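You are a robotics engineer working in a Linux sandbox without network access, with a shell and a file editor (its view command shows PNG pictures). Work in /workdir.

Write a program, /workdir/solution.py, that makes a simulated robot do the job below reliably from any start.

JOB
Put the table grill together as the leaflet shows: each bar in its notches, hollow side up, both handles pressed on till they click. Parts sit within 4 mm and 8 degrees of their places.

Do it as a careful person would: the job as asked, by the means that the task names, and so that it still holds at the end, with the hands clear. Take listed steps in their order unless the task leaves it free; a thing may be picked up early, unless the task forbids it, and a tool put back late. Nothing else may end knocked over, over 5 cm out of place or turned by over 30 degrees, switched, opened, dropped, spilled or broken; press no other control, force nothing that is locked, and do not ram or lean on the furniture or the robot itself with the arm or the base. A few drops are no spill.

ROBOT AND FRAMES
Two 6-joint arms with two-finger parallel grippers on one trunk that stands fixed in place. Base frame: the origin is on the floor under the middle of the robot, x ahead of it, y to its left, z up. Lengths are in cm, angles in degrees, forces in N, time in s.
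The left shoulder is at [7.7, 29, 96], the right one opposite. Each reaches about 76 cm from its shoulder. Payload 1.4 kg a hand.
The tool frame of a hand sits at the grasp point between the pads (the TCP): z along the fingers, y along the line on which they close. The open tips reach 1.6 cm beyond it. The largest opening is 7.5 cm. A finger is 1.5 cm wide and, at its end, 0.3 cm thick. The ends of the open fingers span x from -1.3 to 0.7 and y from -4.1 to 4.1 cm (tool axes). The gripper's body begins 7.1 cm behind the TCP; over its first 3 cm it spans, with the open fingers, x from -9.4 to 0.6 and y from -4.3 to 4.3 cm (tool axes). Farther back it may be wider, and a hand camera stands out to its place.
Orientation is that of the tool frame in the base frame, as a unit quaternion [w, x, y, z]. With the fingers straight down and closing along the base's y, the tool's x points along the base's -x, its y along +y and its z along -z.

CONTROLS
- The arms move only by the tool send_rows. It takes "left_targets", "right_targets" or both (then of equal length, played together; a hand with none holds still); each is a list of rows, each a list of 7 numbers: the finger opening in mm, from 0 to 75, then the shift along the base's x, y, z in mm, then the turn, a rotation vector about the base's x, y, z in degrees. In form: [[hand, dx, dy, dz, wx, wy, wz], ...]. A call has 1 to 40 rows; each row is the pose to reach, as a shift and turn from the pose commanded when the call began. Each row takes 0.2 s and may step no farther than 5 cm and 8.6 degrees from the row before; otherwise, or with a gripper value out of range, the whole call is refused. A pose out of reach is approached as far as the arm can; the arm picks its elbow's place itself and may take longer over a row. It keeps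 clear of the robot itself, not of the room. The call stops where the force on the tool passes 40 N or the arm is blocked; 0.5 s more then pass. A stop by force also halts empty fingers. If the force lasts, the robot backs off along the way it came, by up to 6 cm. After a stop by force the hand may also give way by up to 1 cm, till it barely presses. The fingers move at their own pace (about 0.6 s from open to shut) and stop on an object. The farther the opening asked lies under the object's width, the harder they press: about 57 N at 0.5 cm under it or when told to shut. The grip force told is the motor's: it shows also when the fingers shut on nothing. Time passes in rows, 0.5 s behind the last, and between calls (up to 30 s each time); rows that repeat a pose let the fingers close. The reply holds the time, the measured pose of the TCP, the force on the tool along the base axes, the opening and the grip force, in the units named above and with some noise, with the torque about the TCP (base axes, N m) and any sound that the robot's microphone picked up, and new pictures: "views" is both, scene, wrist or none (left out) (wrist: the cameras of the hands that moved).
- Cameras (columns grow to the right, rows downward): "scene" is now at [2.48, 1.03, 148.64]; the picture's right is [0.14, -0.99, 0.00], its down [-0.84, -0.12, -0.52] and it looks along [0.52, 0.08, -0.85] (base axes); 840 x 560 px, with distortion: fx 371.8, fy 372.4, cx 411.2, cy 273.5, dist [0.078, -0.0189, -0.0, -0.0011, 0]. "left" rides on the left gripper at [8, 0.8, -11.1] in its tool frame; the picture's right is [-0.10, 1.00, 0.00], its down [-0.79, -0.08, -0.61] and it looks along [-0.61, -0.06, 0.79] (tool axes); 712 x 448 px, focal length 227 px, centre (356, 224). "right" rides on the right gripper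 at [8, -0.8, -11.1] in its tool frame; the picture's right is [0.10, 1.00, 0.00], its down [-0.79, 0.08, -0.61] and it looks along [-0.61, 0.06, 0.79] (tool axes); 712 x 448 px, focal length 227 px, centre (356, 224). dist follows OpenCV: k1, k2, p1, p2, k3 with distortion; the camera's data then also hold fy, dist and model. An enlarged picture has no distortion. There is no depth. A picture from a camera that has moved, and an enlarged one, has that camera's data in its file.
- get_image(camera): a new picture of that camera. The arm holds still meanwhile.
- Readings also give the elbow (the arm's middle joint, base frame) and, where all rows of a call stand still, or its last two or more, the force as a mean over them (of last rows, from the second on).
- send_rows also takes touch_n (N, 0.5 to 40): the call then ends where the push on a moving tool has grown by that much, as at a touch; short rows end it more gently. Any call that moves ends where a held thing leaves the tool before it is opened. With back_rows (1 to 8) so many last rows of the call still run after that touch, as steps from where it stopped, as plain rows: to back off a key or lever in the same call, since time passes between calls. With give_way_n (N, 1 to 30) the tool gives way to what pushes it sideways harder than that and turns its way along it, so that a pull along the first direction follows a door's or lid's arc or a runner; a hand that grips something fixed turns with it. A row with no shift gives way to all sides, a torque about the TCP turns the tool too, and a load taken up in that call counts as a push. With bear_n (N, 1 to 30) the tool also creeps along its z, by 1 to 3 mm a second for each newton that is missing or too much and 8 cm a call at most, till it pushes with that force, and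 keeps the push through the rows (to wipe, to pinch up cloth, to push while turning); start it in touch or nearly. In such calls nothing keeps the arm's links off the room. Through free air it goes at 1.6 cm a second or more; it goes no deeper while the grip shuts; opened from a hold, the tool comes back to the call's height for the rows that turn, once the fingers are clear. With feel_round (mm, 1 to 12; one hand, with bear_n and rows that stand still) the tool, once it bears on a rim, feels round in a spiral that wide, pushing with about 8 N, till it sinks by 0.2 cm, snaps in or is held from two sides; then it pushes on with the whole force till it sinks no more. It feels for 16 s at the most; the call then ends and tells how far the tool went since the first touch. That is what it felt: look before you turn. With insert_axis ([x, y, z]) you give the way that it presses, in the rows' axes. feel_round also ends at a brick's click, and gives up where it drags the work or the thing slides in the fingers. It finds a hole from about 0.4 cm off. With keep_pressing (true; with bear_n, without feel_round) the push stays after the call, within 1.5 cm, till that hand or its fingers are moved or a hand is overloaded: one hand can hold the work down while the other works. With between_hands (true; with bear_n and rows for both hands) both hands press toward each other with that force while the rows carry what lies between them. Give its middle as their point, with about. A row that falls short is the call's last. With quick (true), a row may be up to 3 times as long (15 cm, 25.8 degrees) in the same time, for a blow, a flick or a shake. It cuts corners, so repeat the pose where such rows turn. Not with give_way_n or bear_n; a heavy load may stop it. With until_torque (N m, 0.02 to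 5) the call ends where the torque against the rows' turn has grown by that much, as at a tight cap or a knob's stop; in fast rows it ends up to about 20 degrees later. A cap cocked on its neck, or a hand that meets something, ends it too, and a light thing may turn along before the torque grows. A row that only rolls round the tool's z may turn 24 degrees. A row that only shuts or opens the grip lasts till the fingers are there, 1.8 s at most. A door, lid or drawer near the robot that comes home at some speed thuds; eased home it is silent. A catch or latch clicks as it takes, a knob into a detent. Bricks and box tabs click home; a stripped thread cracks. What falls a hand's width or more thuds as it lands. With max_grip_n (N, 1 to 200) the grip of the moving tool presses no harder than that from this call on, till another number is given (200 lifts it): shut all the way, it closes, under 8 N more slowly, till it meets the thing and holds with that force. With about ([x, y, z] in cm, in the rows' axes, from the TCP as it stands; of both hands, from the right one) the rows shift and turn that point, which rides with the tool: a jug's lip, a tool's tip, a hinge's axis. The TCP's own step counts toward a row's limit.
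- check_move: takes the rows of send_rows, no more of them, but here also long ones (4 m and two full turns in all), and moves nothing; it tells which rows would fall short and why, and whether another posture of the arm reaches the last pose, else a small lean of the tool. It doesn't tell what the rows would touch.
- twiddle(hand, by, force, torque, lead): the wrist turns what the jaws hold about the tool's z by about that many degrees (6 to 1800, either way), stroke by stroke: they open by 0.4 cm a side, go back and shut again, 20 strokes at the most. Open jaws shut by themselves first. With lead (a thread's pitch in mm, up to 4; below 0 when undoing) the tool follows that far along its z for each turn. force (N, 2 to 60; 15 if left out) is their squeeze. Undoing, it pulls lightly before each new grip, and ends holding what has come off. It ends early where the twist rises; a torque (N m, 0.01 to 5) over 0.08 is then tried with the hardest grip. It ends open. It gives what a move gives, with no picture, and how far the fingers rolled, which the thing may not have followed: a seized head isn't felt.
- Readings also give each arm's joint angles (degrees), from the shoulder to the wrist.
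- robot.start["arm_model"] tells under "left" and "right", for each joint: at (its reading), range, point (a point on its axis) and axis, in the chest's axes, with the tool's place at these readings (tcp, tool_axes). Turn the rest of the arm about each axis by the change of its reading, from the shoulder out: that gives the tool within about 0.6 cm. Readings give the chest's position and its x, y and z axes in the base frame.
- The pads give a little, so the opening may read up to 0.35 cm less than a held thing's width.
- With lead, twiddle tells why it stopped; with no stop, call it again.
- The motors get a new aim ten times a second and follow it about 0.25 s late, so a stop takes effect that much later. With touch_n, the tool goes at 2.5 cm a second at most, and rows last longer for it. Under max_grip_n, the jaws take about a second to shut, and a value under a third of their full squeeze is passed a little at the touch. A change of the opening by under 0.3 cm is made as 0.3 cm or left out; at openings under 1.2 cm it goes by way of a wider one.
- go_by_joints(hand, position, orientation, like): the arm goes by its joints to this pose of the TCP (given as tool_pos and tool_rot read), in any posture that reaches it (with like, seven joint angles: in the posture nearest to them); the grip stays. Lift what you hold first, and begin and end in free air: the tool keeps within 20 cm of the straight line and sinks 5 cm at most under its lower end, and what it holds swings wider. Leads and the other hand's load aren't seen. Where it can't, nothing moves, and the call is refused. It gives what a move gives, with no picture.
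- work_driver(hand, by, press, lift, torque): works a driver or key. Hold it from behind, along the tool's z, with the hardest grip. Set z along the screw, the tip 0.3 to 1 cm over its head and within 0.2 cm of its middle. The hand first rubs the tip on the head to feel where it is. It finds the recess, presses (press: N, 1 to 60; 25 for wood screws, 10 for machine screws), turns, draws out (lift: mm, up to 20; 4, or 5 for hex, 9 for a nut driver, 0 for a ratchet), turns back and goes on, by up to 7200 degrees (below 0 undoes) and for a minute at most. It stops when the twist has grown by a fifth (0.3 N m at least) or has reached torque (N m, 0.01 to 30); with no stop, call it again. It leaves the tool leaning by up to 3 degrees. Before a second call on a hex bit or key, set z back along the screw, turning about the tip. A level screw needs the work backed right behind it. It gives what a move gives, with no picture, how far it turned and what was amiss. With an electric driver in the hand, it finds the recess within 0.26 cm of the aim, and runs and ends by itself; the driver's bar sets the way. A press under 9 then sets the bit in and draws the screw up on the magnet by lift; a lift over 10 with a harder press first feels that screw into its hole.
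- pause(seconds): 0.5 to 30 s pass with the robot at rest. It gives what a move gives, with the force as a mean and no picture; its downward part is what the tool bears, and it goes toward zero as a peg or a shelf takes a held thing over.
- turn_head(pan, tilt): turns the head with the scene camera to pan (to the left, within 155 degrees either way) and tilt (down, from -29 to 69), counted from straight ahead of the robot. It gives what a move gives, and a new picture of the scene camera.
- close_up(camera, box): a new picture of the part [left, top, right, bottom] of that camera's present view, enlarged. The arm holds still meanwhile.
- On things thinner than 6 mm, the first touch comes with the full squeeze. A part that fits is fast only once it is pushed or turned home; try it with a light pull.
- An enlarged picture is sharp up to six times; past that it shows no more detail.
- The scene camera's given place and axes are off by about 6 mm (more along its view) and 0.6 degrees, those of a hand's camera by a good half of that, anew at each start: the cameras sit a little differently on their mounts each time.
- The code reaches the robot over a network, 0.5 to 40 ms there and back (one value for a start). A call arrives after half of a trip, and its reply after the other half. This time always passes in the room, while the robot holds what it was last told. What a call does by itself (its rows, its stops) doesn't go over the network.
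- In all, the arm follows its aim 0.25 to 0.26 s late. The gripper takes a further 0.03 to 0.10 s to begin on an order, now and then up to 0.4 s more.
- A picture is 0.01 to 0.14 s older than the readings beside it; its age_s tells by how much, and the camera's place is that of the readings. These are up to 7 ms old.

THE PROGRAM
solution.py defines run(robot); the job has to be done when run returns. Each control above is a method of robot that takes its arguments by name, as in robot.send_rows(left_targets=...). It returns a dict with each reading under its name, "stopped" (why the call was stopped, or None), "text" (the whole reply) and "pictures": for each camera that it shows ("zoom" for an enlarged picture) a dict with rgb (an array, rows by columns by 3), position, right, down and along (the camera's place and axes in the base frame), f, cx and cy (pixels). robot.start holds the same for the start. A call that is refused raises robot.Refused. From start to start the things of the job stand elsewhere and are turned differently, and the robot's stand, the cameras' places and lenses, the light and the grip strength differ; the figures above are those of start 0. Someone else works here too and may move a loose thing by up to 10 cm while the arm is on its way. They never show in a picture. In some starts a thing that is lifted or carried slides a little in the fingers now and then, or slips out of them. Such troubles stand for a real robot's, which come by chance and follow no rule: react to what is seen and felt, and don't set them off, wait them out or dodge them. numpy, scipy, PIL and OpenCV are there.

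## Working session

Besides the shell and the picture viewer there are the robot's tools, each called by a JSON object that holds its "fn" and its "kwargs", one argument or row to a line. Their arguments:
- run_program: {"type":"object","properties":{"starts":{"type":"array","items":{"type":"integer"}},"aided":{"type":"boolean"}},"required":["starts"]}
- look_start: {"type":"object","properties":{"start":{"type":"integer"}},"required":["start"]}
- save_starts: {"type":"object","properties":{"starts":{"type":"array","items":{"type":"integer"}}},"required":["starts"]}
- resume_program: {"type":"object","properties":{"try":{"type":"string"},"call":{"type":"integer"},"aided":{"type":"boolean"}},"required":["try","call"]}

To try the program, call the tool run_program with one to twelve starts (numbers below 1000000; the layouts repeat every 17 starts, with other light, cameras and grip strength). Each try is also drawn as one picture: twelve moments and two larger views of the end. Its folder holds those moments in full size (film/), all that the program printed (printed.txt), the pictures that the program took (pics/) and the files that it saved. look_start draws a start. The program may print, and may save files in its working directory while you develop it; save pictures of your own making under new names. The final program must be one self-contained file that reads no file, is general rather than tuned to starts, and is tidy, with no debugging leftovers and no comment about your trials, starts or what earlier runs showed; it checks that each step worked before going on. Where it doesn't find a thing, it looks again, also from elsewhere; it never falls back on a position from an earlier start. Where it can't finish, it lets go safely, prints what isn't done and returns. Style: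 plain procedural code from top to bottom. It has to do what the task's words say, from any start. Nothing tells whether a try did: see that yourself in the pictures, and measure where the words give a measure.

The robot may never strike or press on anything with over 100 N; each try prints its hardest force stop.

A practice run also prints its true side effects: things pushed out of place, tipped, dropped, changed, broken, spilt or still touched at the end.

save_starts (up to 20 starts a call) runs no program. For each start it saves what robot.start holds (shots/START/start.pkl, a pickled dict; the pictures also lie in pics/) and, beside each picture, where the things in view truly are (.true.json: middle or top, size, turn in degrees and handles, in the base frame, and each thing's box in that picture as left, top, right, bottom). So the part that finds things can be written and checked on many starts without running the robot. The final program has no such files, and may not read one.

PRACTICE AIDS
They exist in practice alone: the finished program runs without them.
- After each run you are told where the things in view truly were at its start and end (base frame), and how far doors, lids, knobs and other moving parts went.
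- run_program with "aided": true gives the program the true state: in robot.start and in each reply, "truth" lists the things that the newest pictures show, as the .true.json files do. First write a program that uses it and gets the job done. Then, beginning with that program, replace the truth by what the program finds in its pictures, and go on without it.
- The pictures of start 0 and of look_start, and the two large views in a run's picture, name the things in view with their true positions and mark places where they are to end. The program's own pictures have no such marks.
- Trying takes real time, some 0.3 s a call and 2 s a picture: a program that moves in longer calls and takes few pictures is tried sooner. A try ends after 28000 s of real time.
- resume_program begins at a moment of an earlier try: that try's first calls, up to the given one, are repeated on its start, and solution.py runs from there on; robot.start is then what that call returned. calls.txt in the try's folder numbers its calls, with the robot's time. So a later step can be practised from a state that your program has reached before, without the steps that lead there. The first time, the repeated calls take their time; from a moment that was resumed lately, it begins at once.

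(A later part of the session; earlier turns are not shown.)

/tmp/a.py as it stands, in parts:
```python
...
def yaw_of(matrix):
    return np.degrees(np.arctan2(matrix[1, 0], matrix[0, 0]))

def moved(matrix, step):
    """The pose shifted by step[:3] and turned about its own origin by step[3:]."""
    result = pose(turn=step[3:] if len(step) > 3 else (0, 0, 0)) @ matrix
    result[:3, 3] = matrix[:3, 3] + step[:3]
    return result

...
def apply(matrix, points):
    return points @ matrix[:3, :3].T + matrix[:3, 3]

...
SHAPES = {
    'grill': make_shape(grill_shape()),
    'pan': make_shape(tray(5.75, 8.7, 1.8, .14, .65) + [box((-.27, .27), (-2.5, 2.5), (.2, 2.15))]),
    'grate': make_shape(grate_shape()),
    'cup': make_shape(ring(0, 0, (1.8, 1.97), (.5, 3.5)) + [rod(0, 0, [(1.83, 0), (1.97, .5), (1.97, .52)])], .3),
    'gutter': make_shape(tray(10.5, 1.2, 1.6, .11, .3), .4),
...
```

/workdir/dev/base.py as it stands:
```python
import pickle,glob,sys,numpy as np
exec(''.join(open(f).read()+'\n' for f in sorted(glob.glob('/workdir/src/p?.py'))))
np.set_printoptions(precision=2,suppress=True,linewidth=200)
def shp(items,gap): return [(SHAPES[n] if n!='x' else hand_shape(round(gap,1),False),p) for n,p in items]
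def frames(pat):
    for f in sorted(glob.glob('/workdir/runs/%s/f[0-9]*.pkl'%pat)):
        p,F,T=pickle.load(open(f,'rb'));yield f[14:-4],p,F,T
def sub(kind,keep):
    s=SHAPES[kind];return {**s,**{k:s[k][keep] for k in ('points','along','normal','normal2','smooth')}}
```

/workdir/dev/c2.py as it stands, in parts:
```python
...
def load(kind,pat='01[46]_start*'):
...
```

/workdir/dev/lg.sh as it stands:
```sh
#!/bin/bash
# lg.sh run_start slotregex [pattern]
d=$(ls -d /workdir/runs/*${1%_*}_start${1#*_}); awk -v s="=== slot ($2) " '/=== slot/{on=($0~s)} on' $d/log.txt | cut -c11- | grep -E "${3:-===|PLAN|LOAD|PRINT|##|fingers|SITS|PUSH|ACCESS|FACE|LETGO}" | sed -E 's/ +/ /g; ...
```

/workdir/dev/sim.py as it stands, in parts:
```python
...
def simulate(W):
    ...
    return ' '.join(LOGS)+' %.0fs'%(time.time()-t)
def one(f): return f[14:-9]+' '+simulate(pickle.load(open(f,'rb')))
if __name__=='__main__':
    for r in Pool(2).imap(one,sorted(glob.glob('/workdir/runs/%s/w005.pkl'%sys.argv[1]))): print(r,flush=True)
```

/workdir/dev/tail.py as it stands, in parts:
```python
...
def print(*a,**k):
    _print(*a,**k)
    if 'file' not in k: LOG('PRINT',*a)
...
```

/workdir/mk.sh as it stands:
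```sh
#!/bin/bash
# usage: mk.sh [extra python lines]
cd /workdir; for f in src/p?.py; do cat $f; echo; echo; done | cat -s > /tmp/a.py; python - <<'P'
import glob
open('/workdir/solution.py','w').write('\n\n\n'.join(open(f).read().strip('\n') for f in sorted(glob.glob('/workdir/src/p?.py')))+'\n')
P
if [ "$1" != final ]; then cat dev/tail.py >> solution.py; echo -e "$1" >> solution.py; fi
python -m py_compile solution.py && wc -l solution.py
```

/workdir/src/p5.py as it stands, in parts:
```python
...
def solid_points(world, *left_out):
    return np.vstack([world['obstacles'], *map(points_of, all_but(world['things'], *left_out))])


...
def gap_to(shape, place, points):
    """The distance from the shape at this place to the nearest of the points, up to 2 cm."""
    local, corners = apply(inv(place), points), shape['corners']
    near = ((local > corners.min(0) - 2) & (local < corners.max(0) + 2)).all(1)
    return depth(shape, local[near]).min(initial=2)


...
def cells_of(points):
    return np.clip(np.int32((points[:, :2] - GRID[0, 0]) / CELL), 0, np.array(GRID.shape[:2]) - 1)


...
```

```bash
cat /tmp/bash_jobs.1000/ef826929a688/stdout
```

```text
023_start0 panL0/15 graR>3/15 graL1/15 cupR1/13 gutL0/13 barR6/13 barR1/15 barR1/16 barL1/15 barL1/15 barL6/15 hanR2/18 hanL0/13 67s
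023_start1 panL0/15 graR>3/15 graL0/13 cupL1/9 gutL0/13 barR>9/10 barR6/13 barL1/15 barL1/15 barL1/15 barL1/15 barL6/15 hanL>3/9 hanR0/13 hanL0/13 77s
023_start13 panL>5/13 panR3/13 barR>0/7 PULL4 graR2/13 cupR1/13 gutR1/13 barR5/13 barR1/15 barR1/15 barL1/15 barL1/15 barL6/15 hanR>3/4 hanR0/10 hanL0/15 58s
023_start15 panL0/13 graR>3/13 graL1/15 cupL1/9 gutL1/13 barR6/13 barR1/15 barL1/15 barL1/15 barL1/15 barL6/15 hanR0/18 hanL1/13 60s
023_start16 panL0/15 graR>3/13 graL0/15 cupL1/9 gutL0/13 barR6/13 barL1/15 barL1/15 barL1/15 barL1/15 barL6/15 hanR1/13 hanL0/10 58s
023_start2 panL>8/13 panL6/13 barR>0/6 PULL3 graR>6/15 graL2/13 cupL1/9 gutL13/13 barR8/13 barR2/16 barL2/15 barL2/15 barL1/15 barL6/15 hanL>3/4 hanR0/18 hanL0/10 51s
023_start3 panL>4/15 panR1/13 graR1/13 cupR1/10 gutR1/13 barR5/13 barR1/15 barR1/15 barR2/15 barL1/15 barL6/15 hanR>3/10 hanR0/12 hanL1/16 94s
023_start4 panL2/15 PULL2 graR>4/15 graL1/15 cupL1/9 gutL1/13 barR>8/6 barL6/13 barL1/15 barL1/15 barL1/15 barL1/15 barL6/15 hanL2/16 hanL0/15 85s
023_start5 panL>5/15 panR3/13 barR>0/7 PULL3 graR>4/15 graR2/15 cupR1/13 gutL1/13 barR5/13 barR1/15 barR1/15 barL1/15 barL1/15 barL6/15 hanR>2/4 hanR0/16 hanL2/16 92s
023_start6 panL1/13 cupR>0/12 PULL4 graR1/15 cupR1/13 gutR1/13 barR5/13 barR1/15 barR1/15 barL1/15 barL1/15 barL6/15 hanR2/15 hanL>2/4 hanL0/16 93s
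023_start7 panL4/13 graR>4/13 graR0/16 cupR1/9 gutR0/13 barR5/13 barR1/15 barR1/15 barR1/15 barL1/15 barL6/15 hanR>3/9 hanR0/10 hanL1/15 101s
023_start9 panL0/13 graR>3/13 graL0/15 cupL1/9 gutL0/13 barR5/13 barR1/15 barL1/15 barL3/15 barL1/15 barL6/15 hanL>3/4 hanR0/15 hanL>2/4 hanL0/9 100s
020_start8 panL0/15 graR>3/15 graL0/13 cupR1/13 gutL0/13 barR6/13 barR1/15 barL1/15 barL1/15 barL1/15 barL6/15 hanL>3/9 hanR0/15 hanL1/10 19s
020_start10 panL>4/15 panR1/13 barR>1/6 PULL3 graR>4/15 graR1/16 cupR1/9 gutR1/13 barR5/13 barR1/15 barR1/15 barL3/15 barL1/15 barL6/15 hanR1/18 hanL3/13 69s
020_start11 panL1/13 graR>3/15 graL1/13 cupL1/9 gutL1/13 barR6/13 barR1/15 barL1/15 barL1/15 barL2/15 barL6/15 hanL>3/12 hanR0/19 hanL3/12 71s
020_start12 panL0/13 graR>3/15 graL1/13 cupR1/13 gutL1/13 barR6/13 barR1/15 barR1/15 barL1/15 barL1/15 barL6/15 hanR1/18 hanL2/12 62s
020_start14 panL1/13 barR>0/6 PULL3 graR>3/13 graL1/16 cupL1/9 gutL1/13 barR>8/15 barL7/15 barL1/15 barL1/18 barL1/15 barL1/15 barL6/15 hanR>3/4 hanR0/10 hanL1/15 63s
```

```bash
cd /workdir; cat > /tmp/q.py <<'E'
exec(open('/workdir/dev/base.py').read())
for s in range(17):
  f=sorted(glob.glob('/workdir/runs/02[03]_start%d/w005.pkl'%s))[-1];W=pickle.load(open(f,'rb'))
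  d=lambda k:' '.join('(%.0f,%.0f,%.0f)'%(*t['pose'][:2,3],(yaw_of(t['pose'])+90)%180-90) for t in W['things'] if t['kind']==k)
  g=W['things'][0]['pose'];print(s,'%.1f %.1f %.1f'%(*g[:2,3],yaw_of(g)),'pan',d('pan'),'grate',d('grate'),'cup',d('cup'),'gut',d('gutter'),'han',d('handle'))
E
python /tmp/q.py
```

```text
0 58.5 4.4 0.5 pan (65,32,-4) grate (67,-31,59) cup (40,-36,-2) gut (33,4,-88) han (40,12,-74) (33,19,3)
1 58.4 10.6 2.0 pan (60,41,5) grate (64,-22,22) cup (40,3,-2) gut (34,5,87) han (38,22,3) (40,14,29)
2 66.6 4.4 -1.3 pan (67,37,14) grate (77,-26,28) cup (46,-6,-1) gut (40,0,-87) han (40,35,-89) (46,3,31)
3 62.6 -5.2 -0.4 pan (67,25,-2) grate (69,-40,-35) cup (44,-16,1) gut (38,-8,88) han (44,8,-61) (44,-2,-4)
4 63.6 14.7 2.9 pan (68,51,-12) grate (75,-19,-67) cup (46,3,1) gut (39,11,-82) han (37,34,-11) (42,26,31)
5 63.2 -0.1 1.1 pan (65,34,-6) grate (77,-31,-26) cup (45,-30,2) gut (36,-1,-88) han (45,-5,-26) (44,5,71)
6 60.8 0.2 -2.6 pan (64,28,-1) grate (79,-32,28) cup (61,-28,-1) gut (36,2,-89) han (43,-13,-38) (42,14,80)
7 58.1 -5.1 -0.4 pan (62,24,-1) grate (71,-41,73) cup (33,-21,1) gut (35,-4,-79) han (42,-3,86) (36,10,85)
8 57.9 9.1 0.9 pan (60,40,-5) grate (63,-26,18) cup (38,-32,1) gut (37,4,-75) han (37,19,-79) (43,40,-49)
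9 58.1 3.9 -0.0 pan (62,36,11) grate (70,-25,-83) cup (39,2,0) gut (32,-0,-89) han (40,12,-66) (42,19,-83)
10 62.8 -3.2 -1.3 pan (67,27,-1) grate (77,-32,84) cup (45,-4,0) gut (38,1,83) han (42,-16,71) (44,16,60)
11 61.7 6.4 0.3 pan (63,35,2) grate (67,-24,-4) cup (45,11,0) gut (39,8,89) han (38,46,17) (51,48,83)
12 59.4 3.2 -3.9 pan (62,32,-4) grate (69,-32,10) cup (42,-12,0) gut (32,9,79) han (47,44,-38) (42,0,21)
13 63.1 -0.2 0.2 pan (66,28,7) grate (78,-32,-2) cup (55,-39,-4) gut (39,-4,84) han (38,12,-41) (46,-2,-77)
14 62.8 13.2 0.2 pan (69,44,-3) grate (79,-15,82) cup (46,11,2) gut (39,14,89) han (46,33,84) (40,-1,83)
15 59.6 4.4 0.1 pan (63,34,1) grate (69,-30,-88) cup (41,-7,-1) gut (32,6,86) han (40,15,12) (40,5,62)
16 58.2 8.9 1.1 pan (61,43,-7) grate (67,-25,-56) cup (41,16,-1) gut (32,8,90) han (34,39,88) (40,-4,3)
```

```bash
cd /workdir; cat > dev/sim2.py <<'E'
# planner on random mixes of the known layouts
import sys;s=open('/workdir/dev/sim.py').read();exec(s[:s.index('def one(f)')])
F=[sorted(glob.glob('/workdir/runs/02[03]_start%d/w005.pkl'%s))[-1] for s in range(17)]
def mix(seed):
    R=np.random.default_rng(seed);W=pickle.load(open(F[seed%17],'rb'));T=W['things'];sh=(R.uniform(-1.5,1.5),R.uniform(-2,2),0)
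    for t in T: t['pose']=moved(t['pose'],sh)
    W['obstacles']=W['obstacles']+sh;T[0]['pose']=moved(T[0]['pose'],(0,0,0,0,0,R.uniform(-2,2)))
    for t in T[1:]:
        for k in range(30):
            a={'pan':10,'bar':25,'gutter':10}.get(t['kind'],180);P=moved(t['pose'],(R.uniform(-4,4),R.uniform(-5,5),0,0,0,R.uniform(-a,a)))
            pts=solid_points(W,t);pts=np.column_stack([pts[:,:2],np.full(len(pts),P[2,3]+.1)]);c=cells_of(apply(P,SHAPES[t['kind']]['points']))
            if W['table'][tuple(c.T)].all() and gap_to(SHAPES[t['kind']],P,pts)>1.2 and P[0,3]<{'grate':79,'pan':69}.get(t['kind'],62): t['pose']=P;break
    return W
if __name__=='__main__':
    for seed in map(int,sys.argv[1:]):
        W=mix(seed);g=W['things'][0]['pose'];print(seed,'%.0f,%.0f'%tuple(g[:2,3]),simulate(W),flush=True)
E
OMP_NUM_THREADS=1 OPENBLAS_NUM_THREADS=1 nohup nice -n 19 python dev/sim2.py $(seq 100 150) > dev/sim2.out 2>&1 &
sleep 1; ./mk.sh
```

```text
1618 solution.py
```

{"fn": "run_program", "kwargs": {
  "starts": [30,25,27,28,29,31,19,21,22,23]
}}

```text
start 30: the program ran to its end; ended at 173 s after 84 calls; force stops 0; side effects: tg pan is still touched; picture: runs/024_start30/film.png
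truly, at the start (base frame, cm): table grill middle [60.0, 0.0, 79.2], turned -90.0 degrees; ash pan middle [65.6, 27.9, 75.1], turned -83.0 degrees; coal grate middle [77.3, -31.8, 75.1], turned 88.0 degrees; grease cup middle [54.3, -38.9, 75.8], turned 134.0 degrees; grease gutter middle [38.3, -4.1, 74.8], turned -96.0 degrees; grill bar middle [45.9, 20.0, 75.0], turned -86.0 degrees; grill bar middle [44.5, 28.0, 75.0], turned -98.0 degrees; grill bar middle [50.7, 41.5, 75.0], turned -92.0 degrees; grill bar middle [44.4, -20.3, 75.0], turned -87.0 degrees; grill bar middle [46.2, -24.7, 75.0], turned -88.0 degrees; grill bar middle [53.8, -31.0, 75.0], turned -90.0 degrees; wooden handle middle [45.1, -1.4, 75.5], turned -167.0 degrees; wooden handle middle [37.8, 12.3, 75.5], turned -130.0 degrees; long mixer tube middle [45.0, -47.0, 77.7], turned -90.0 degrees; short mixer tube middle [43.0, -55.0, 76.5], turned -90.0 degrees; brass jet middle [43.0, -63.0, 75.1], turned -90.0 degrees
truly, at the end (base frame, cm): table grill middle [60.0, 0.0, 79.2], turned -90.0 degrees; ash pan middle [58.2, 6.3, 91.4], turned -92.0 degrees; coal grate middle [77.3, -31.8, 75.1], turned 88.0 degrees; grease cup middle [54.3, -38.9, 75.8], turned 134.0 degrees; grease gutter middle [38.3, -4.1, 74.8], turned -96.0 degrees; grill bar middle [45.9, 20.0, 75.0], turned -86.0 degrees; grill bar middle [44.5, 28.0, 75.0], turned -98.0 degrees; grill bar middle [50.7, 41.5, 75.0], turned -92.0 degrees; grill bar middle [44.4, -20.3, 75.0], turned -87.0 degrees; grill bar middle [46.2, -24.7, 75.0], turned -88.0 degrees; grill bar middle [53.8, -31.0, 75.0], turned -90.0 degrees; wooden handle middle [45.1, -1.4, 75.5], turned -167.0 degrees; wooden handle middle [37.8,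 12.3, 75.5], turned -130.0 degrees; leaflet middle [87.1, 12.7, 87.3], turned -93.0 degrees
the left arm stopped in row 20 (left hand): the arm was blocked; the commanded pose is now the measured one
the right arm fell short
the right arm fell short
the right arm fell short
the right arm fell short
the right arm fell short
the right arm fell short
the right arm fell short
the right arm fell short
the right arm fell short
not done: the pan of step 1 is not in its place
not done: the grate of step 2 is not in its place
not done: the cup of step 3 is not in its place
not done: the gutter of step 4 is not in its place
not done: the bar of step 5 is not in its place
not done: the bar of step 6 is not in its place
not done: the bar of step 7 is not in its place
not done: the bar of step 8 is not in its place
not done: the bar of step 9 is not in its place
not done: the bar of step 10 is not in its place
not done: the handle of step 11 is not in its place
not done: the handle of step 12 is not in its place

start 25: the program ran to its end; ended at 844 s after 448 calls; force stops 0; side effects: none; picture: runs/024_start25/film.png
truly, at the start (base frame, cm): table grill middle [55.2, 10.4, 79.2], turned -89.0 degrees; ash pan middle [59.6, 41.7, 75.1], turned -94.0 degrees; coal grate middle [62.7, -24.3, 75.1], turned -71.0 degrees; grease cup middle [37.7, -30.8, 75.8], turned -175.0 degrees; grease gutter middle [36.6, 5.1, 74.8], turned -75.0 degrees; grill bar middle [41.5, 29.5, 75.0], turned -90.0 degrees; grill bar middle [41.5, 34.5, 75.0], turned -90.0 degrees; grill bar middle [36.3, 47.3, 75.0], turned 1.0 degrees; grill bar middle [40.1, -9.6, 75.0], turned -89.0 degrees; grill bar middle [40.9, -15.8, 75.0], turned -90.0 degrees; grill bar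 middle [41.5, -19.5, 75.0], turned -90.0 degrees; wooden handle middle [36.8, 20.4, 75.5], turned -168.0 degrees; wooden handle middle [42.7, 41.2, 75.5], turned -139.0 degrees; long mixer tube middle [40.0, -37.0, 77.7], turned -90.0 degrees
truly, at the end (base frame, cm): table grill middle [55.2, 10.4, 79.2], turned -89.0 degrees; ash pan middle [57.8, 10.4, 79.0], turned -89.0 degrees; coal grate middle [57.7, 10.4, 81.5], turned -89.0 degrees; grease cup middle [47.4, 10.2, 78.8], turned -103.0 degrees; grease gutter middle [48.3, 10.2, 82.0], turned -89.0 degrees; grill bar middle [57.6, 12.2, 84.1], turned -89.0 degrees; grill bar middle [57.5, 15.8, 84.1], turned -89.0 degrees; grill bar middle [57.3, 19.4, 84.1], turned -89.0 degrees; grill bar middle [57.5, 8.6, 84.1], turned -89.0 degrees; grill bar middle [57.7, 5.0, 84.1], turned -89.0 degrees; grill bar middle [57.6, 1.4, 84.1], turned -89.0 degrees; wooden handle middle [57.9, -3.9, 83.7], turned -174.0 degrees; wooden handle middle [57.4, 24.7, 83.7], turned 133.0 degrees; brass jet middle [38.0, -59.0, 75.1], turned -90.0 degrees; brass jet middle [38.0, -65.0, 75.1], turned -90.0 degrees; brass jet middle [38.0, -53.0, 75.1], turned -90.0 degrees
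the handle is no longer where it was

start 27: the program ran to its end; ended at 884 s after 487 calls; force stops 0; side effects: none; picture: runs/024_start27/film.png
truly, at the start (base frame, cm): table grill middle [59.6, -3.5, 79.2], turned -91.0 degrees; ash pan middle [66.5, 26.0, 75.1], turned -91.0 degrees; coal grate middle [76.3, -32.9, 75.1], turned -6.0 degrees; grease cup middle [44.5, -4.0, 75.8], turned 44.0 degrees; grease gutter middle [37.2, 0.7, 74.8], turned -97.0 degrees; grill bar middle [48.9, 33.6, 75.0], turned -77.0 degrees; grill bar middle [45.4, 19.9, 75.0], turned -91.0 degrees; grill bar middle [48.8, 24.6, 75.0], turned -85.0 degrees; grill bar middle [49.8, -25.2, 75.0], turned -87.0 degrees; grill bar middle [46.5, -29.5, 75.0], turned -90.0 degrees; grill bar middle [48.8, -38.0, 75.0], turned -82.0 degrees; wooden handle middle [43.3, 15.3, 75.5], turned -29.0 degrees; wooden handle middle [41.0, -16.5, 75.5], turned 162.0 degrees; long mixer tube middle [45.0, -52.0, 77.7], turned -90.0 degrees; short mixer tube middle [43.0, -60.0, 76.5], turned -90.0 degrees; long mixer tube middle [52.0, -57.0, 77.7], turned -90.0 degrees
truly, at the end (base frame, cm): table grill middle [59.6, -3.5, 79.2], turned -91.0 degrees; ash pan middle [62.2, -3.5, 79.0], turned -91.0 degrees; coal grate middle [62.0, -3.5, 81.5], turned -92.0 degrees; grease cup middle [51.7, -3.4, 78.8], turned 15.0 degrees; grease gutter middle [52.8, -3.6, 82.4], turned -91.0 degrees; grill bar middle [48.9, 33.6, 75.0], turned -77.0 degrees; grill bar middle [45.4, 19.9, 75.0], turned -91.0 degrees; grill bar middle [48.8, 24.6, 75.0], turned -85.0 degrees; grill bar middle [49.8, -25.2, 75.0], turned -87.0 degrees; grill bar middle [46.5, -29.5,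 75.0], turned -90.0 degrees; grill bar middle [62.8, -12.6, 84.2], turned -92.0 degrees; wooden handle middle [43.3, 15.3, 75.5], turned -29.0 degrees; wooden handle middle [41.0, -16.5, 75.5], turned 162.0 degrees; short mixer tube middle [43.0, -60.0, 76.5], turned -90.0 degrees; long mixer tube middle [45.0, -52.0, 77.7], turned -90.0 degrees; brass jet middle [43.0, -68.0, 75.1], turned -90.0 degrees
the bar does not go down into its place
the bar does not sit as it should
the bar does not sit as it should
the bar does not go down into its place
the bar does not sit as it should
the bar does not sit as it should
the bar does not go down into its place
not done: the bar of step 5 is not in its place
not done: the bar of step 6 is not in its place
not done: the bar of step 7 is not in its place
not done: the bar of step 8 is not in its place
not done: the bar of step 9 is not in its place
not done: the bar of step 10 is not in its place
not done: the handle of step 11 is not in its place
not done: the handle of step 12 is not in its place

start 28: the program ran to its end; ended at 972 s after 514 calls; force stops 0; side effects: none; picture: runs/024_start28/film.png
truly, at the start (base frame, cm): table grill middle [60.1, 5.0, 79.2], turned -90.0 degrees; ash pan middle [64.2, 33.3, 75.1], turned -89.0 degrees; coal grate middle [67.7, -25.1, 75.1], turned 86.0 degrees; grease cup middle [46.1, 9.6, 75.8], turned 180.0 degrees; grease gutter middle [40.2, 7.2, 74.8], turned -91.0 degrees; grill bar middle [46.7, 25.0, 75.0], turned -87.0 degrees; grill bar middle [46.4, 30.7, 75.0], turned -91.0 degrees; grill bar middle [46.5, 34.5, 75.0], turned -90.0 degrees; grill bar middle [45.5, -14.8, 75.0], turned -89.0 degrees; grill bar middle [46.3, -22.0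, 75.0], turned -84.0 degrees; grill bar middle [45.2, -30.7, 75.0], turned 67.0 degrees; wooden handle middle [51.6, 46.5, 75.5], turned -8.0 degrees; wooden handle middle [38.8, 44.4, 75.5], turned 106.0 degrees; long mixer tube middle [45.0, -42.0, 77.7], turned -90.0 degrees
truly, at the end (base frame, cm): table grill middle [60.1, 5.0, 79.2], turned -90.0 degrees; ash pan middle [62.5, 4.9, 79.0], turned -90.0 degrees; coal grate middle [62.6, 4.9, 81.5], turned 90.0 degrees; grease cup middle [52.3, 5.0, 78.8], turned 171.0 degrees; grease gutter middle [53.2, 5.0, 82.0], turned -90.0 degrees; grill bar middle [62.4, 6.8, 84.1], turned -90.0 degrees; grill bar middle [62.3, 10.4, 84.1], turned -90.0 degrees; grill bar middle [62.4, 14.0, 84.1], turned -90.0 degrees; grill bar middle [62.4, 3.2, 84.1], turned -90.0 degrees; grill bar middle [62.4, -0.4, 84.1], turned -90.0 degrees; grill bar middle [62.3, -4.0, 84.1], turned 90.0 degrees; wooden handle middle [62.5, 19.3, 83.7], turned 109.0 degrees; wooden handle middle [62.5, -9.3, 83.7], turned -119.0 degrees; brass jet middle [43.0, -58.0, 75.1], turned -90.0 degrees; short mixer tube middle [43.0, -50.0, 76.5], turned -90.0 degrees; brass jet middle [43.0, -64.0, 75.1], turned -90.0 degrees
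the right hand camera does not show what it should
the bar is no longer where it was
no handle is to be seen

start 29: the program ran to its end; ended at 840 s after 448 calls; force stops 0; side effects: none; picture: runs/024_start29/film.png
truly, at the start (base frame, cm): table grill middle [56.4, 4.8, 79.2], turned -94.0 degrees; ash pan middle [61.6, 33.7, 75.1], turned -94.0 degrees; coal grate middle [68.7, -30.1, 75.1], turned -80.0 degrees; grease cup middle [41.1, -10.3, 75.8], turned -82.0 degrees; grease gutter middle [31.6, 10.1, 74.8], turned 80.0 degrees; grill bar middle [41.5, 24.5, 75.0], turned -90.0 degrees; grill bar middle [42.5, 30.0, 75.0], turned -95.0 degrees; grill bar middle [40.4, 35.9, 75.0], turned -93.0 degrees; grill bar middle [48.5, -35.7, 75.0], turned 91.0 degrees; grill bar middle [43.4, -16.4, 75.0], turned -98.0 degrees; grill bar middle [43.2, -27.3, 75.0], turned -66.0 degrees; wooden handle middle [46.1, 45.2, 75.5], turned 53.0 degrees; wooden handle middle [41.0, 1.6, 75.5], turned -69.0 degrees; long mixer tube middle [40.0, -42.0, 77.7], turned -90.0 degrees; short mixer tube middle [38.0, -50.0, 76.5], turned -90.0 degrees; long mixer tube middle [47.0, -47.0, 77.7], turned -90.0 degrees
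truly, at the end (base frame, cm): table grill middle [56.4, 4.8, 79.2], turned -94.0 degrees; ash pan middle [58.9, 4.6, 79.0], turned -94.0 degrees; coal grate middle [58.9, 4.8, 81.5], turned -94.0 degrees; grease cup middle [48.5, 5.4, 78.8], turned -19.0 degrees; grease gutter middle [49.6, 5.2, 82.0], turned 87.0 degrees; grill bar middle [58.9, 6.5, 84.1], turned -94.0 degrees; grill bar middle [59.0, 10.1, 84.1], turned -94.0 degrees; grill bar middle [59.2, 13.7, 84.1], turned -94.0 degrees; grill bar middle [58.2, -4.3, 84.1], turned 86.0 degrees; grill bar middle [58.6, 2.9, 84.1], turned -94.0 degrees; grill bar middle [58.4, -0.7, 84.1], turned -94.0 degrees; wooden handle middle [59.7, 18.9, 83.7], turned 95.0 degrees; wooden handle middle [57.9, -9.6, 83.7], turned -120.0 degrees; short mixer tube middle [38.0, -50.0, 76.5], turned -90.0 degrees; brass jet middle [38.0, -58.0, 75.1], turned -90.0 degrees; brass jet middle [38.0, -64.0, 75.1], turned -90.0 degrees
the right hand camera does not show what it should
the bar slipped out of the fingers

start 31: the program ran to its end; ended at 1216 s after 634 calls; force stops 0; side effects: none; picture: runs/024_start31/film.png
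truly, at the start (base frame, cm): table grill middle [59.5, 14.4, 79.2], turned -90.0 degrees; ash pan middle [67.5, 45.1, 75.1], turned -92.0 degrees; coal grate middle [77.8, -13.9, 75.1], turned 173.0 degrees; grease cup middle [44.8, 11.7, 75.8], turned 9.0 degrees; grease gutter middle [38.6, 15.1, 74.8], turned -91.0 degrees; grill bar middle [46.4, 53.1, 75.0], turned 117.0 degrees; grill bar middle [46.6, 40.1, 75.0], turned -86.0 degrees; grill bar middle [46.5, 44.5, 75.0], turned -90.0 degrees; grill bar middle [49.5, -5.8, 75.0], turned -91.0 degrees; grill bar middle [55.3, -14.2, 75.0], turned -89.0 degrees; grill bar middle [53.4, -24.2, 75.0], turned -99.0 degrees; wooden handle middle [45.0, 33.7, 75.5], turned 174.0 degrees; wooden handle middle [39.7, 0.2, 75.5], turned 173.0 degrees; short mixer tube middle [43.0, -40.0, 76.5], turned -90.0 degrees; long mixer tube middle [45.0, -32.0, 77.7], turned -90.0 degrees; brass jet middle [43.0, -48.0, 75.1], turned -90.0 degrees
truly, at the end (base frame, cm): table grill middle [59.5, 14.4, 79.2], turned -90.0 degrees; ash pan middle [62.1, 14.4, 79.0], turned -90.0 degrees; coal grate middle [61.9, 14.4, 81.5], turned -90.0 degrees; grease cup middle [51.6, 14.4, 78.8], turned 23.0 degrees; grease gutter middle [52.7, 14.3, 82.0], turned -89.0 degrees; grill bar middle [61.9, 23.4, 84.1], turned 90.0 degrees; grill bar middle [61.8, 16.2, 84.1], turned -90.0 degrees; grill bar middle [61.9, 19.8, 84.1], turned -90.0 degrees; grill bar middle [61.9, 9.0, 84.1], turned -90.0 degrees; grill bar middle [61.9, 12.6, 84.1], turned 90.0 degrees; grill bar middle [62.0, 5.4, 84.1], turned 90.0 degrees; wooden handle middle [61.9, 28.7, 83.7], turned -50.0 degrees; wooden handle middle [62.1, 0.1, 83.7], turned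 -80.0 degrees; brass jet middle [43.0, -60.0, 75.1], turned -90.0 degrees; brass jet middle [43.0, -54.0, 75.1], turned -90.0 degrees; brass jet middle [43.0, -48.0, 75.1], turned -90.0 degrees
the grate does not sit as it should
the right arm stopped in row 14 (right hand): the arm was blocked; the commanded pose is now the measured one
the right arm stopped in row 11 (right hand): the arm was blocked; the commanded pose is now the measured one
the handle does not sit as it should
the right arm stopped in row 20 (right hand): the arm was blocked; the commanded pose is now the measured one
the handle slipped out of the fingers

start 19: the program ran to its end; ended at 938 s after 486 calls; force stops 0; side effects: none; picture: runs/024_start19/film.png
truly, at the start (base frame, cm): table grill middle [63.4, 4.5, 79.2], turned -91.0 degrees; ash pan middle [66.0, 37.4, 75.1], turned -75.0 degrees; coal grate middle [77.0, -26.0, 75.1], turned 119.0 degrees; grease cup middle [45.5, -6.2, 75.8], turned -111.0 degrees; grease gutter middle [39.1, -0.1, 74.8], turned -87.0 degrees; grill bar middle [44.9, 24.9, 75.0], turned -96.0 degrees; grill bar middle [46.5, 29.5, 75.0], turned -90.0 degrees; grill bar middle [49.5, 42.1, 75.0], turned -25.0 degrees; grill bar middle [46.3, -14.6, 75.0], turned -90.0 degrees; grill bar middle [53.8, -23.0, 75.0], turned -77.0 degrees; grill bar middle [48.8, -35.3, 75.0], turned -90.0 degrees; wooden handle middle [38.6, 35.1, 75.5], turned -180.0 degrees; wooden handle middle [45.6, 2.9, 75.5], turned -57.0 degrees; short mixer tube middle [43.0, -50.0, 76.5], turned -90.0 degrees; long mixer tube middle [45.0, -42.0, 77.7], turned -90.0 degrees; brass jet middle [43.0, -58.0, 75.1], turned -90.0 degrees
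truly, at the end (base frame, cm): table grill middle [63.4, 4.5, 79.2], turned -91.0 degrees; ash pan middle [65.8, 4.4, 79.0], turned -91.0 degrees; coal grate middle [65.8, 4.5, 81.5], turned 90.0 degrees; grease cup middle [55.5, 4.7, 78.8], turned -83.0 degrees; grease gutter middle [56.3, 4.8, 82.0], turned -91.0 degrees; grill bar middle [65.7, 6.3, 84.1], turned -91.0 degrees; grill bar middle [65.8, 9.9, 84.1], turned -91.0 degrees; grill bar middle [65.8, 13.5, 84.1], turned -91.0 degrees; grill bar middle [65.7, 2.7, 84.1], turned -91.0 degrees; grill bar middle [65.9, -0.9, 84.1], turned -91.0 degrees; grill bar middle [65.6, -4.5, 84.1], turned -91.0 degrees; wooden handle middle [66.0, 18.8, 83.7], turned 131.0 degrees; wooden handle middle [65.7, -9.8, 83.7], turned -145.0 degrees; brass jet middle [43.0, -58.0, 75.1], turned -90.0 degrees; brass jet middle [43.0, -64.0, 75.1], turned -90.0 degrees; short mixer tube middle [43.0, -50.0, 76.5], turned -90.0 degrees
the right arm stopped in row 15 (right hand): the arm was blocked; the commanded pose is now the measured one

start 21: the program ran to its end; ended at 184 s after 94 calls; force stops 0; side effects: tg grate is still touched; picture: runs/024_start21/film.png
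truly, at the start (base frame, cm): table grill middle [60.1, 15.0, 79.2], turned -87.0 degrees; ash pan middle [66.2, 51.2, 75.1], turned -102.0 degrees; coal grate middle [74.1, -18.7, 75.1], turned -157.0 degrees; grease cup middle [44.8, 3.4, 75.8], turned 11.0 degrees; grease gutter middle [37.7, 11.2, 74.8], turned -82.0 degrees; grill bar middle [49.9, 35.2, 75.0], turned -93.0 degrees; grill bar middle [44.5, 42.5, 75.0], turned -84.0 degrees; grill bar middle [43.7, 49.0, 75.0], turned 84.0 degrees; grill bar middle [45.4, -5.1, 75.0], turned -95.0 degrees; grill bar middle [46.2, -10.5, 75.0], turned -97.0 degrees; grill bar middle [46.8, -22.1, 75.0], turned 125.0 degrees; wooden handle middle [41.2, 26.6, 75.5], turned 120.0 degrees; wooden handle middle [36.2, 34.5, 75.5], turned 80.0 degrees; short mixer tube middle [43.0, -40.0, 76.5], turned -90.0 degrees; long mixer tube middle [45.0, -32.0, 77.7], turned -90.0 degrees; brass jet middle [43.0, -48.0, 75.1], turned -90.0 degrees
truly, at the end (base frame, cm): table grill middle [60.1, 15.0, 79.2], turned -87.0 degrees; ash pan middle [62.6, 15.1, 79.0], turned -87.0 degrees; coal grate middle [74.1, -18.6, 75.2], turned -157.0 degrees; grease cup middle [44.8, 3.4, 75.8], turned 11.0 degrees; grease gutter middle [37.7, 11.2, 74.8], turned -82.0 degrees; grill bar middle [49.9, 35.2, 75.0], turned -93.0 degrees; grill bar middle [44.5, 42.5, 75.0], turned -84.0 degrees; grill bar middle [43.7, 49.0, 75.0], turned 84.0 degrees; grill bar middle [45.4, -5.1, 75.0], turned -95.0 degrees; grill bar middle [46.2, -10.5, 75.0], turned -97.0 degrees; grill bar middle [46.8, -22.1, 75.0], turned 125.0 degrees; wooden handle middle [41.2, 26.6, 75.5], turned 120.0 degrees; wooden handle middle [36.2, 34.5,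 75.5], turned 80.0 degrees; long mixer tube middle [45.0, -32.0, 77.7], turned -90.0 degrees; leaflet middle [103.1, -31.0, 87.3], turned 90.0 degrees; leaflet middle [80.9, -57.0, 87.3], turned -90.0 degrees
the right arm stopped in row 8 (right hand): the arm was blocked; the commanded pose is now the measured one
the right arm stopped in row 8 (right hand): the arm was blocked; the commanded pose is now the measured one
the right arm stopped in row 12 (right hand): the arm was blocked; the commanded pose is now the measured one
the right arm stopped in row 4 (right hand): the arm was blocked; the commanded pose is now the measured one
the right arm stopped in row 11 (right hand): the arm was blocked; the commanded pose is now the measured one
the right arm stopped in row 4 (right hand): the arm was blocked; the commanded pose is now the measured one
the right arm stopped in row 6 (right hand): the arm was blocked; the commanded pose is now the measured one
the right arm stopped in row 11 (right hand): the arm was blocked; the commanded pose is now the measured one
the right arm stopped in row 7 (right hand): the arm was blocked; the commanded pose is now the measured one
not done: the grate of step 2 is not in its place
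not done: the cup of step 3 is not in its place
not done: the gutter of step 4 is not in its place
not done: the bar of step 5 is not in its place
not done: the bar of step 6 is not in its place
not done: the bar of step 7 is not in its place
not done: the bar of step 8 is not in its place
not done: the bar of step 9 is not in its place
not done: the bar of step 10 is not in its place
not done: the handle of step 11 is not in its place
not done: the handle of step 12 is not in its place

start 22: the program ran to its end; ended at 977 s after 508 calls; force stops 0; side effects: none; picture: runs/024_start22/film.png
truly, at the start (base frame, cm): table grill middle [61.5, -0.8, 79.2], turned -89.0 degrees; ash pan middle [65.7, 32.8, 75.1], turned 84.0 degrees; coal grate middle [77.8, -32.0, 75.1], turned -116.0 degrees; grease cup middle [45.7, -30.1, 75.8], turned -177.0 degrees; grease gutter middle [36.5, -1.2, 74.8], turned -89.0 degrees; grill bar middle [45.7, 20.6, 75.0], turned -92.0 degrees; grill bar middle [47.5, 25.8, 75.0], turned -94.0 degrees; grill bar middle [44.5, 32.9, 75.0], turned 101.0 degrees; grill bar middle [46.8, -20.2, 75.0], turned -90.0 degrees; grill bar middle [47.7, -24.1, 75.0], turned -88.0 degrees; grill bar middle [56.7, -39.6, 75.0], turned -159.0 degrees; wooden handle middle [44.6, 4.2, 75.5], turned -19.0 degrees; wooden handle middle [45.5, -5.5, 75.5], turned -116.0 degrees; long mixer tube middle [45.0, -47.0, 77.7], turned -90.0 degrees
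truly, at the end (base frame, cm): table grill middle [61.5, -0.8, 79.2], turned -89.0 degrees; ash pan middle [63.9, -0.7, 79.0], turned 91.0 degrees; coal grate middle [63.8, -0.8, 81.5], turned -89.0 degrees; grease cup middle [53.5, -1.0, 78.8], turned -108.0 degrees; grease gutter middle [54.6, -1.0, 82.0], turned -89.0 degrees; grill bar middle [63.7, 1.0, 84.1], turned -89.0 degrees; grill bar middle [63.7, 4.6, 84.1], turned -89.0 degrees; grill bar middle [63.6, 8.2, 84.1], turned 91.0 degrees; grill bar middle [63.7, -2.6, 84.1], turned -89.0 degrees; grill bar middle [63.8, -6.2, 84.1], turned -89.0 degrees; grill bar middle [63.8, -9.8, 84.1], turned -89.0 degrees; wooden handle middle [63.7, 13.5, 83.7], turned 104.0 degrees; wooden handle middle [64.1, -15.1, 83.7], turned -138.0 degrees; short mixer tube middle [43.0, -55.0, 76.5], turned -90.0 degrees; brass jet middle [43.0, -63.0, 75.1], turned -90.0 degrees; long mixer tube middle [45.0, -47.0, 77.7], turned -90.0 degrees
the right arm stopped in row 20 (right hand): the arm was blocked; the commanded pose is now the measured one

start 23: the program ran to its end; ended at 108 s after 73 calls; force stops 0; side effects: none; picture: runs/024_start23/film.png
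truly, at the start (base frame, cm): table grill middle [58.3, 0.2, 79.2], turned -93.0 degrees; ash pan middle [63.7, 27.8, 75.1], turned -91.0 degrees; coal grate middle [78.3, -31.7, 75.1], turned 117.0 degrees; grease cup middle [60.5, -27.8, 75.8], turned 170.0 degrees; grease gutter middle [36.0, 1.9, 74.8], turned -89.0 degrees; grill bar middle [46.5, 19.5, 75.0], turned -90.0 degrees; grill bar middle [46.3, 24.5, 75.0], turned -89.0 degrees; grill bar middle [53.4, 40.8, 75.0], turned 80.0 degrees; grill bar middle [47.7, -19.9, 75.0], turned -96.0 degrees; grill bar middle [46.5, -24.5, 75.0], turned -90.0 degrees; grill bar middle [42.5, -36.6, 75.0], turned -124.0 degrees; wooden handle middle [42.5, -13.3, 75.5], turned 52.0 degrees; wooden handle middle [41.7, 13.5, 75.5], turned 169.0 degrees; long mixer tube middle [45.0, -47.0, 77.7], turned -90.0 degrees; short mixer tube middle [43.0, -55.0, 76.5], turned -90.0 degrees; brass jet middle [43.0, -63.0, 75.1], turned -90.0 degrees
truly, at the end (base frame, cm): table grill middle [58.3, 0.2, 79.2], turned -93.0 degrees; ash pan middle [60.8, 0.0, 79.0], turned -93.0 degrees; coal grate middle [78.3, -31.7, 75.1], turned 117.0 degrees; grease cup middle [60.5, -27.8, 75.8], turned 170.0 degrees; grease gutter middle [36.0, 1.9, 74.8], turned -89.0 degrees; grill bar middle [46.5, 19.5, 75.0], turned -90.0 degrees; grill bar middle [46.3, 24.5, 75.0], turned -89.0 degrees; grill bar middle [53.4, 40.8, 75.0], turned 80.0 degrees; grill bar middle [47.7, -19.9, 75.0], turned -96.0 degrees; grill bar middle [46.5, -24.5, 75.0], turned -90.0 degrees; grill bar middle [42.5, -36.6, 75.0], turned -124.0 degrees; wooden handle middle [42.5, -13.3, 75.5], turned 52.0 degrees; wooden handle middle [41.7, 13.5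, 75.5], turned 169.0 degrees; short mixer tube middle [43.0, -55.0, 76.5], turned -90.0 degrees; brass jet middle [43.0, -63.0, 75.1], turned -90.0 degrees; brass jet middle [43.0, -69.0, 75.1], turned -90.0 degrees
there is no way to take the grate
there is no way to take the grate
there is no way to take the grate
there is no way to take the grate
there is no way to take the grate
there is no way to take the grate
there is no way to take the grate
not done: the grate of step 2 is not in its place
not done: the cup of step 3 is not in its place
not done: the gutter of step 4 is not in its place
not done: the bar of step 5 is not in its place
not done: the bar of step 6 is not in its place
not done: the bar of step 7 is not in its place
not done: the bar of step 8 is not in its place
not done: the bar of step 9 is not in its place
not done: the bar of step 10 is not in its place
not done: the handle of step 11 is not in its place
not done: the handle of step 12 is not in its place
```

```bash
cd /workdir; cat dev/sim2.out | cut -c1-200 | grep -E 'FAIL|!' ; wc -l dev/sim2.out; dev/lg.sh 024_30 '0' '.' | grep -v ' fit ' | cut -c1-210 | head -70
```

```text
104 68,5 FAIL there is no way to take the pan 0s
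121 67,4 FAIL there is no way to take the pan 0s
124 64,1 panL>10/15 panL7/13 barR>0/10 PULL4 graR>5/13 graL2/13 cupR1/13 gutL1/13 barR6/15 barR1/15 barR2/15 barL2/15 barL1/15 barL6/15 !handle-near gap 2.0 miss 0.0 all 0.2 body 37.2 hanR1/18 hanL2/1
133 64,13 panL1/15 FAIL there is no way to take the grate 1s
145 58,3 panL0/13 graR>4/13 graL1/15 cupL1/9 gutL1/13 barR5/13 barR1/15 barR1/15 barL1/15 barL1/15 barL6/15 hanL>3/9 hanR0/19 !handle-near gap 2.0 miss 0.0 all -0.2 body 37.9 hanL>3/12 hanL0/15 23s
148 60,3 panL1/15 graR2/15 cupR1/13 gutL1/13 barR5/15 barR1/15 barR1/15 barL1/15 barL1/15 barL6/15 hanL>3/15 hanR0/18 FAIL there is no way to take the handle 20s
51 dev/sim2.out
=== slot 0 pan call 5
 INSPECT 6 pan [64.98 27.55 74.12] roll 0 -> -0 None -0:308 -0:308
PLAN pan 2.5 left (64.6 27.5 76.2 y7 t46 l0) (61.3 -0.5 80.0 y0 t46 l0) 
 travel (44.0 11.8 96.0 y-10 t15 l0) [0.06 -0.05 0.1 0.11 -0.21 -0.16] q [26. 30. 71. 65. 94. 15.] L13.8:2.0
 locate [-1.31 -1.3 0.26 -3.06 -3.54 4.54] err [0.32 -1.15 0.03 -3.06 0.2 5.02 -2.33 -0.2 -0.7 ]
 travel (62.6 27.2 81.2 y7 t46 l0) [0.07 -0.1 0.55 -0.15 -0.4 -0.08] q [4. 52. 79. 8. 98. 3.] L13.8:2.0
 locate [-0.13 0.41 -0.16 -0.16 0.54 -0.59] err [0.09 -0.69 -0.4 -2.61 -0.51 4.57 -2.42 0.15 -0.56]
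 glide [2.24 -0.31 -1.95] left [-0.03 0.04 -0.18] want [0.27 6.34 -6.44 -1.48 0.46 0.13] short [0.03 0.13 0.21 -0.36 0.25 0.03]
 locate [0.02 -0.07 -0.02 -0.07 -0.52 -0.13] err [0.14 -0.51 -0.52 -3.2 -0.59 4.54 -2.61 0.17 -0.6 ]
 glide [0.46 0.08 -0.05] left [-0.09 -0.05 -0.13] want [0. 0.49 0. -1.78 0.4 0. ] short [0. 0.07 0. 0.2 -0.18 -0.01]
 glide [-0.75 0.05 -2.51] left [-0.04 -0. -0.16] want [0. 2.41 0. 0. 0. 0. ] short [0. 0.17 0. -0.03 -0.01 0. ]
 fingers 0 4.97 53.2
 glide [-0. 0. 2.5] left [0.22 -0.02 0.44] want [0. -3.08 0. 2.79 0. 0. ] short [0. -0.35 0. -0.27 0. 0. ]
 locate [-0.24 0.04 0.09 0.04 -0.12 0.14] err [0.14 -0.6 -0.45 -3.29 -0.46 4.61 -2.88 0.18 -0.59]
 LOAD 19 est [2.85 28.15 2.32] tilt 0 slid 0.1 1
 ## 20 stopped in row 20 (left hand): the arm was blocked; the commanded pose is now the measured one
PRINT the left arm stopped in row 20 (left hand): the arm was blocked; the commanded pose is now the measured one
 travel (64.6 27.5 78.9 y6 t46 l0) [0.5 -0.02 0.62 -0.05 -0.75 0.08] q [4. 59. 71. 9. 98. 2.] L12.0:1.1 L13.5:2.0
 glide [0.53 -0.04 -1.18] left [0.25 -0.01 0.05] want [0. 1.87 0. -3.05 0. 0. ] short [0. 0.17 -0.1 -0.65 0.01 0. ]
 glide [-0.33 0.02 -0.94] left [-0.21 0.02 -0.61] want [0. 0.91 0. 0. 0. 0. ] short [0. 0.61 -0.03 0. 0.01 0. ]
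 PUSH 1 [64.69 27.52 74.39] [-0.05 0.01 -0.05] 
 LETGO pan [64.64 27.53 74.34]
 fingers 7 7.06 0.1
 glide [-0. -0. 3.] left [-0.18 0.01 -0.32] want [0. -3.65 0. 3.16 0. 0.05] short [0. 0.28 -0.14 0.52 0. 0.06]
 travel (18.4 61.6 101.6 y69 t19 l-2) [0.18 0.03 -0. 0.21 -0.23 0.03] q [-65. 10. 85. 70. 90. -0.] L13.8:2.0
table gri(62,-1,-0) han(37,12,139 r88) pan(65,27,6) cup(53,-40,3) han(44,-2,102 r88) bar(45,20,4) gra(76,-32,177) gut(37,-5,84) bar(44,-21,3) bar(50,4
=== slot 0 pan call 33
 INSPECT 34 pan [64.89 27.34 74.11] roll 0 -> -0 None -0:278 -0:276
PLAN pan 4.2 left (64.5 27.3 76.2 y6 t42 l0) (55.4 3.4 86.6 y0 t42 l0) stopover
 travel (62.5 27.1 81.2 y6 t42 l0) [0.17 0.17 0.31 -0.08 -0.53 -0.03] q [4. 55. 71. 18. 97. 3.] L13.8:2.0
 locate [0.2 -0.25 -0.09 0.09 0.28 0.2 ] err [0.26 -0.4 -0.45 -3.17 -0.2 4.81 -2.58 -0. -0.47]
 glide [1.97 0.66 -2.26] left [-0.08 0.01 -0.05] want [-0.98 5.66 -4.51 -3.09 -1.08 -1.09] short [0.01 -0.08 0.22 -0.03 0.02 -0.19]
 locate [0.1 0.17 -0.03 -0.13 -0.07 -0.28] err [0.16 -0.37 -0.49 -3.26 -0.55 4.62 -2.53 0.14 -0.51]
 glide [0.28 -0.17 0.18] left [0.01 -0.04 0.03] want [0. 0. 0. -0.79 -0.39 0.49] short [0. -0.08 0.12 -0.14 -0.1 0.19]
 glide [-0.73 0.05 -2.42] left [0.01 -0. 0.01] want [0. 2.34 0. 0. 0. 0. ] short [0. -0.04 0.08 -0.12 0. 0. ]
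 fingers 0 4.97 53.2
 glide [-0. 0. 2.5] left [-0.09 0.01 0.05] want [0. -2.98 0. 2.6 0. 0. ] short [0. -0.09 -0.08 0.4 0. 0. ]
 locate [-0.21 -0.03 0.14 0.15 -0.25 0.23] err [0.19 -0.5 -0.46 -3.4 -0.25 4.7 -2.81 0.07 -0.51]
 LOAD 44 est [3.01 28.09 2.66] tilt 1 slid 0.1 1
 travel (55.0 3.4 89.2 y0 t41 l-1) [-0.08 0.24 -0.28 0.39 0.3 0.29] q [31. 49. 60. 37. 109. 20.] L12.0:1.0 L13.5:2.0
 glide [-0.1 0.26 -2.07] left [0.12 0.02 0.02] want [0. 0.83 3.04 -3.26 0.54 0. ] short [0. 0.15 -0.23 -0.05 0.25 0. ]
 glide [-0.16 0.1 -0.98] left [-0.13 0.08 -0.77] want [0. 0.99 0. 0. 0. 0. ] short [0. 0.77 0.02 0. 0. -0. ]
 PUSH 1 [55.61 3.37 84.97] [-0.01 0. -0.01] 
 LETGO pan [55.6 3.37 84.96]
 fingers 7 6.97 0.1
 glide [-0.02 0.04 3. ] left [-0. -0.08 -0.15] want [0. -1.29 -4.44 5.49 0.07 -0.06] short [0. 0.47 -0.67 0.52 -0.23 0.04]
 travel (18.5 61.6 101.7 y69 t19 l-2) [-0.01 0.1 0.04 0.29 -0.08 0.03] q [-65. 10. 85. 70. 90. 0.] L16.0:2.0
table gri(62,-0,-0) han(37,12,139 r89) han(44,-2,102 r89) cup(53,-39,4) gra(76,-32,177) bar(43,-21,3) bar(45,20,4) gut(37,-4,84) bar(53,-31,0) bar(50,
=== slot 0 pan call 57
PLAN pan 1.6 right (55.2 3.5 86.6 y0 t46 l0) (61.2 -0.5 80.0 y0 t46 l0) 
 travel (44.0 -12.2 96.0 y10 t15 l0) [0.26 -0.46 -0.05 0.44 -0.52 0.05] q [26. 30. 71. 66. 94. 15.] L15.9:2.0
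 locate [-1.04 -0.03 0.05 0.47 -2.48 -1.24] err [0.19 -0.82 0.18 -1.7 1.01 1.21 -1.68 -0.26 -0.5 ]
 travel (53.2 3.5 91.6 y0 t46 l0) [0.13 -0.33 -0.11 0.47 -0.34 0.1 ] q [41. 53. 50. 42. 117. 30.] L15.9:2.0
 locate [-0.12 -0.19 -0.45 -0.42 -0.3 0.33] err [0.47 0.19 -0.23 -2.44 1.39 0.82 -1.93 -0.78 -0.38]
 glide [2.18 -0.2 -2.12] left [0.32 -0.35 -0.22] want [-1.68 4.18 -2.35 -3.55 -1.01 -1.13] short [-0.56 -1.22 3.17 -3.02 -0.6 -0.64]
 glide [0.3 -0.36 -0.11] left [0.03 -0.49 -1.04] want [-0.77 0. 0. 0. -1.33 -0.12] short [-0.48 -0.4 2.78 -1.82 -0.43 -0.12]
 locate [0.03 -0.06 0.08 0.09 0.04 0.1 ] err [0.42 0.13 -0.26 -2.4 1.23 0.76 -1.91 -0.84 -0.36]
 glide [0.08 -0.37 -1.08] left [-0.04 -0.26 0.19] want [-0.18 -2.92 8.86 -7.67 0.43 -0.48] short [-0.18 -1.98 3.76 -2.77 -0.09 -0.18]
 glide [0.07 -0.18 0.04] left [-0.14 -0.24 -1.35] want [0. 0. 0. 0. 0.56 -0.46] short [-0.15 -0.35 3.43 -2.56 -0.31 -0.28]
 glide [-0.23 -0.31 -1.21] left [0.09 -0.3 0.23] want [-0.33 -2.4 7.39 -5.59 -0.95 -0.01] short [-0.32 -1.72 3.16 -2.49 -0.27 -0.31]
 glide [0.11 -0.25 0.07] left [-0.09 -0.2 -1.06] want [0. 0. 0. 0. 0.87 -0.45] short [-0.1 -0.08 2.33 -1.79 -0.02 -0.05]
 glide [-0.08 -0.23 -0.9 ] left [0. -0.17 -0.36] want [-0.42 -1.8 5.55 -4.42 -1.15 0.08] short [-0.1 -0.84 2.61 -2.23 0.06 -0.22]
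 glide [-0.27 -0.22 -2.76] left [-0.02 -0.3 -0.72] want [0. 2.67 0. 0. 0. 0. ] short [-0.19 -0.34 2.22 -1.74 -0.03 -0.29]
 glide [0.12 -0.36 -0.82] left [0.04 -0.14 -0.63] want [-0.3 -1.65 5.55 -5.09 0. -0.5 ] short [-0.12 -0.6 2.8 -2.7 0. -0.01]
 fingers 0 4.92 53.1
 glide [-0.02 -0.02 2.49] left [0.24 0.13 -0.19] want [0. -0.68 -4.18 4.46 0. 0. ] short [-0.04 -0.84 2.51 -2.68 0. -0.1 ]
 locate [0.02 0.05 -0.06 -0.17 0.47 -0.01] err [0.39 0.15 -0.16 -2.01 1.07 0.85 -1.75 -0.69 -0.26]
 LOAD 75 est [-6.91 3.87 13.44] tilt 2 slid 0.6 2
PRINT the right arm fell short
 ## 77 None right hand out of reach, approached as far as the arm can: row 2 (row 2: the arm is stretched; short by 1.3 cm and 2.0 degrees)
```

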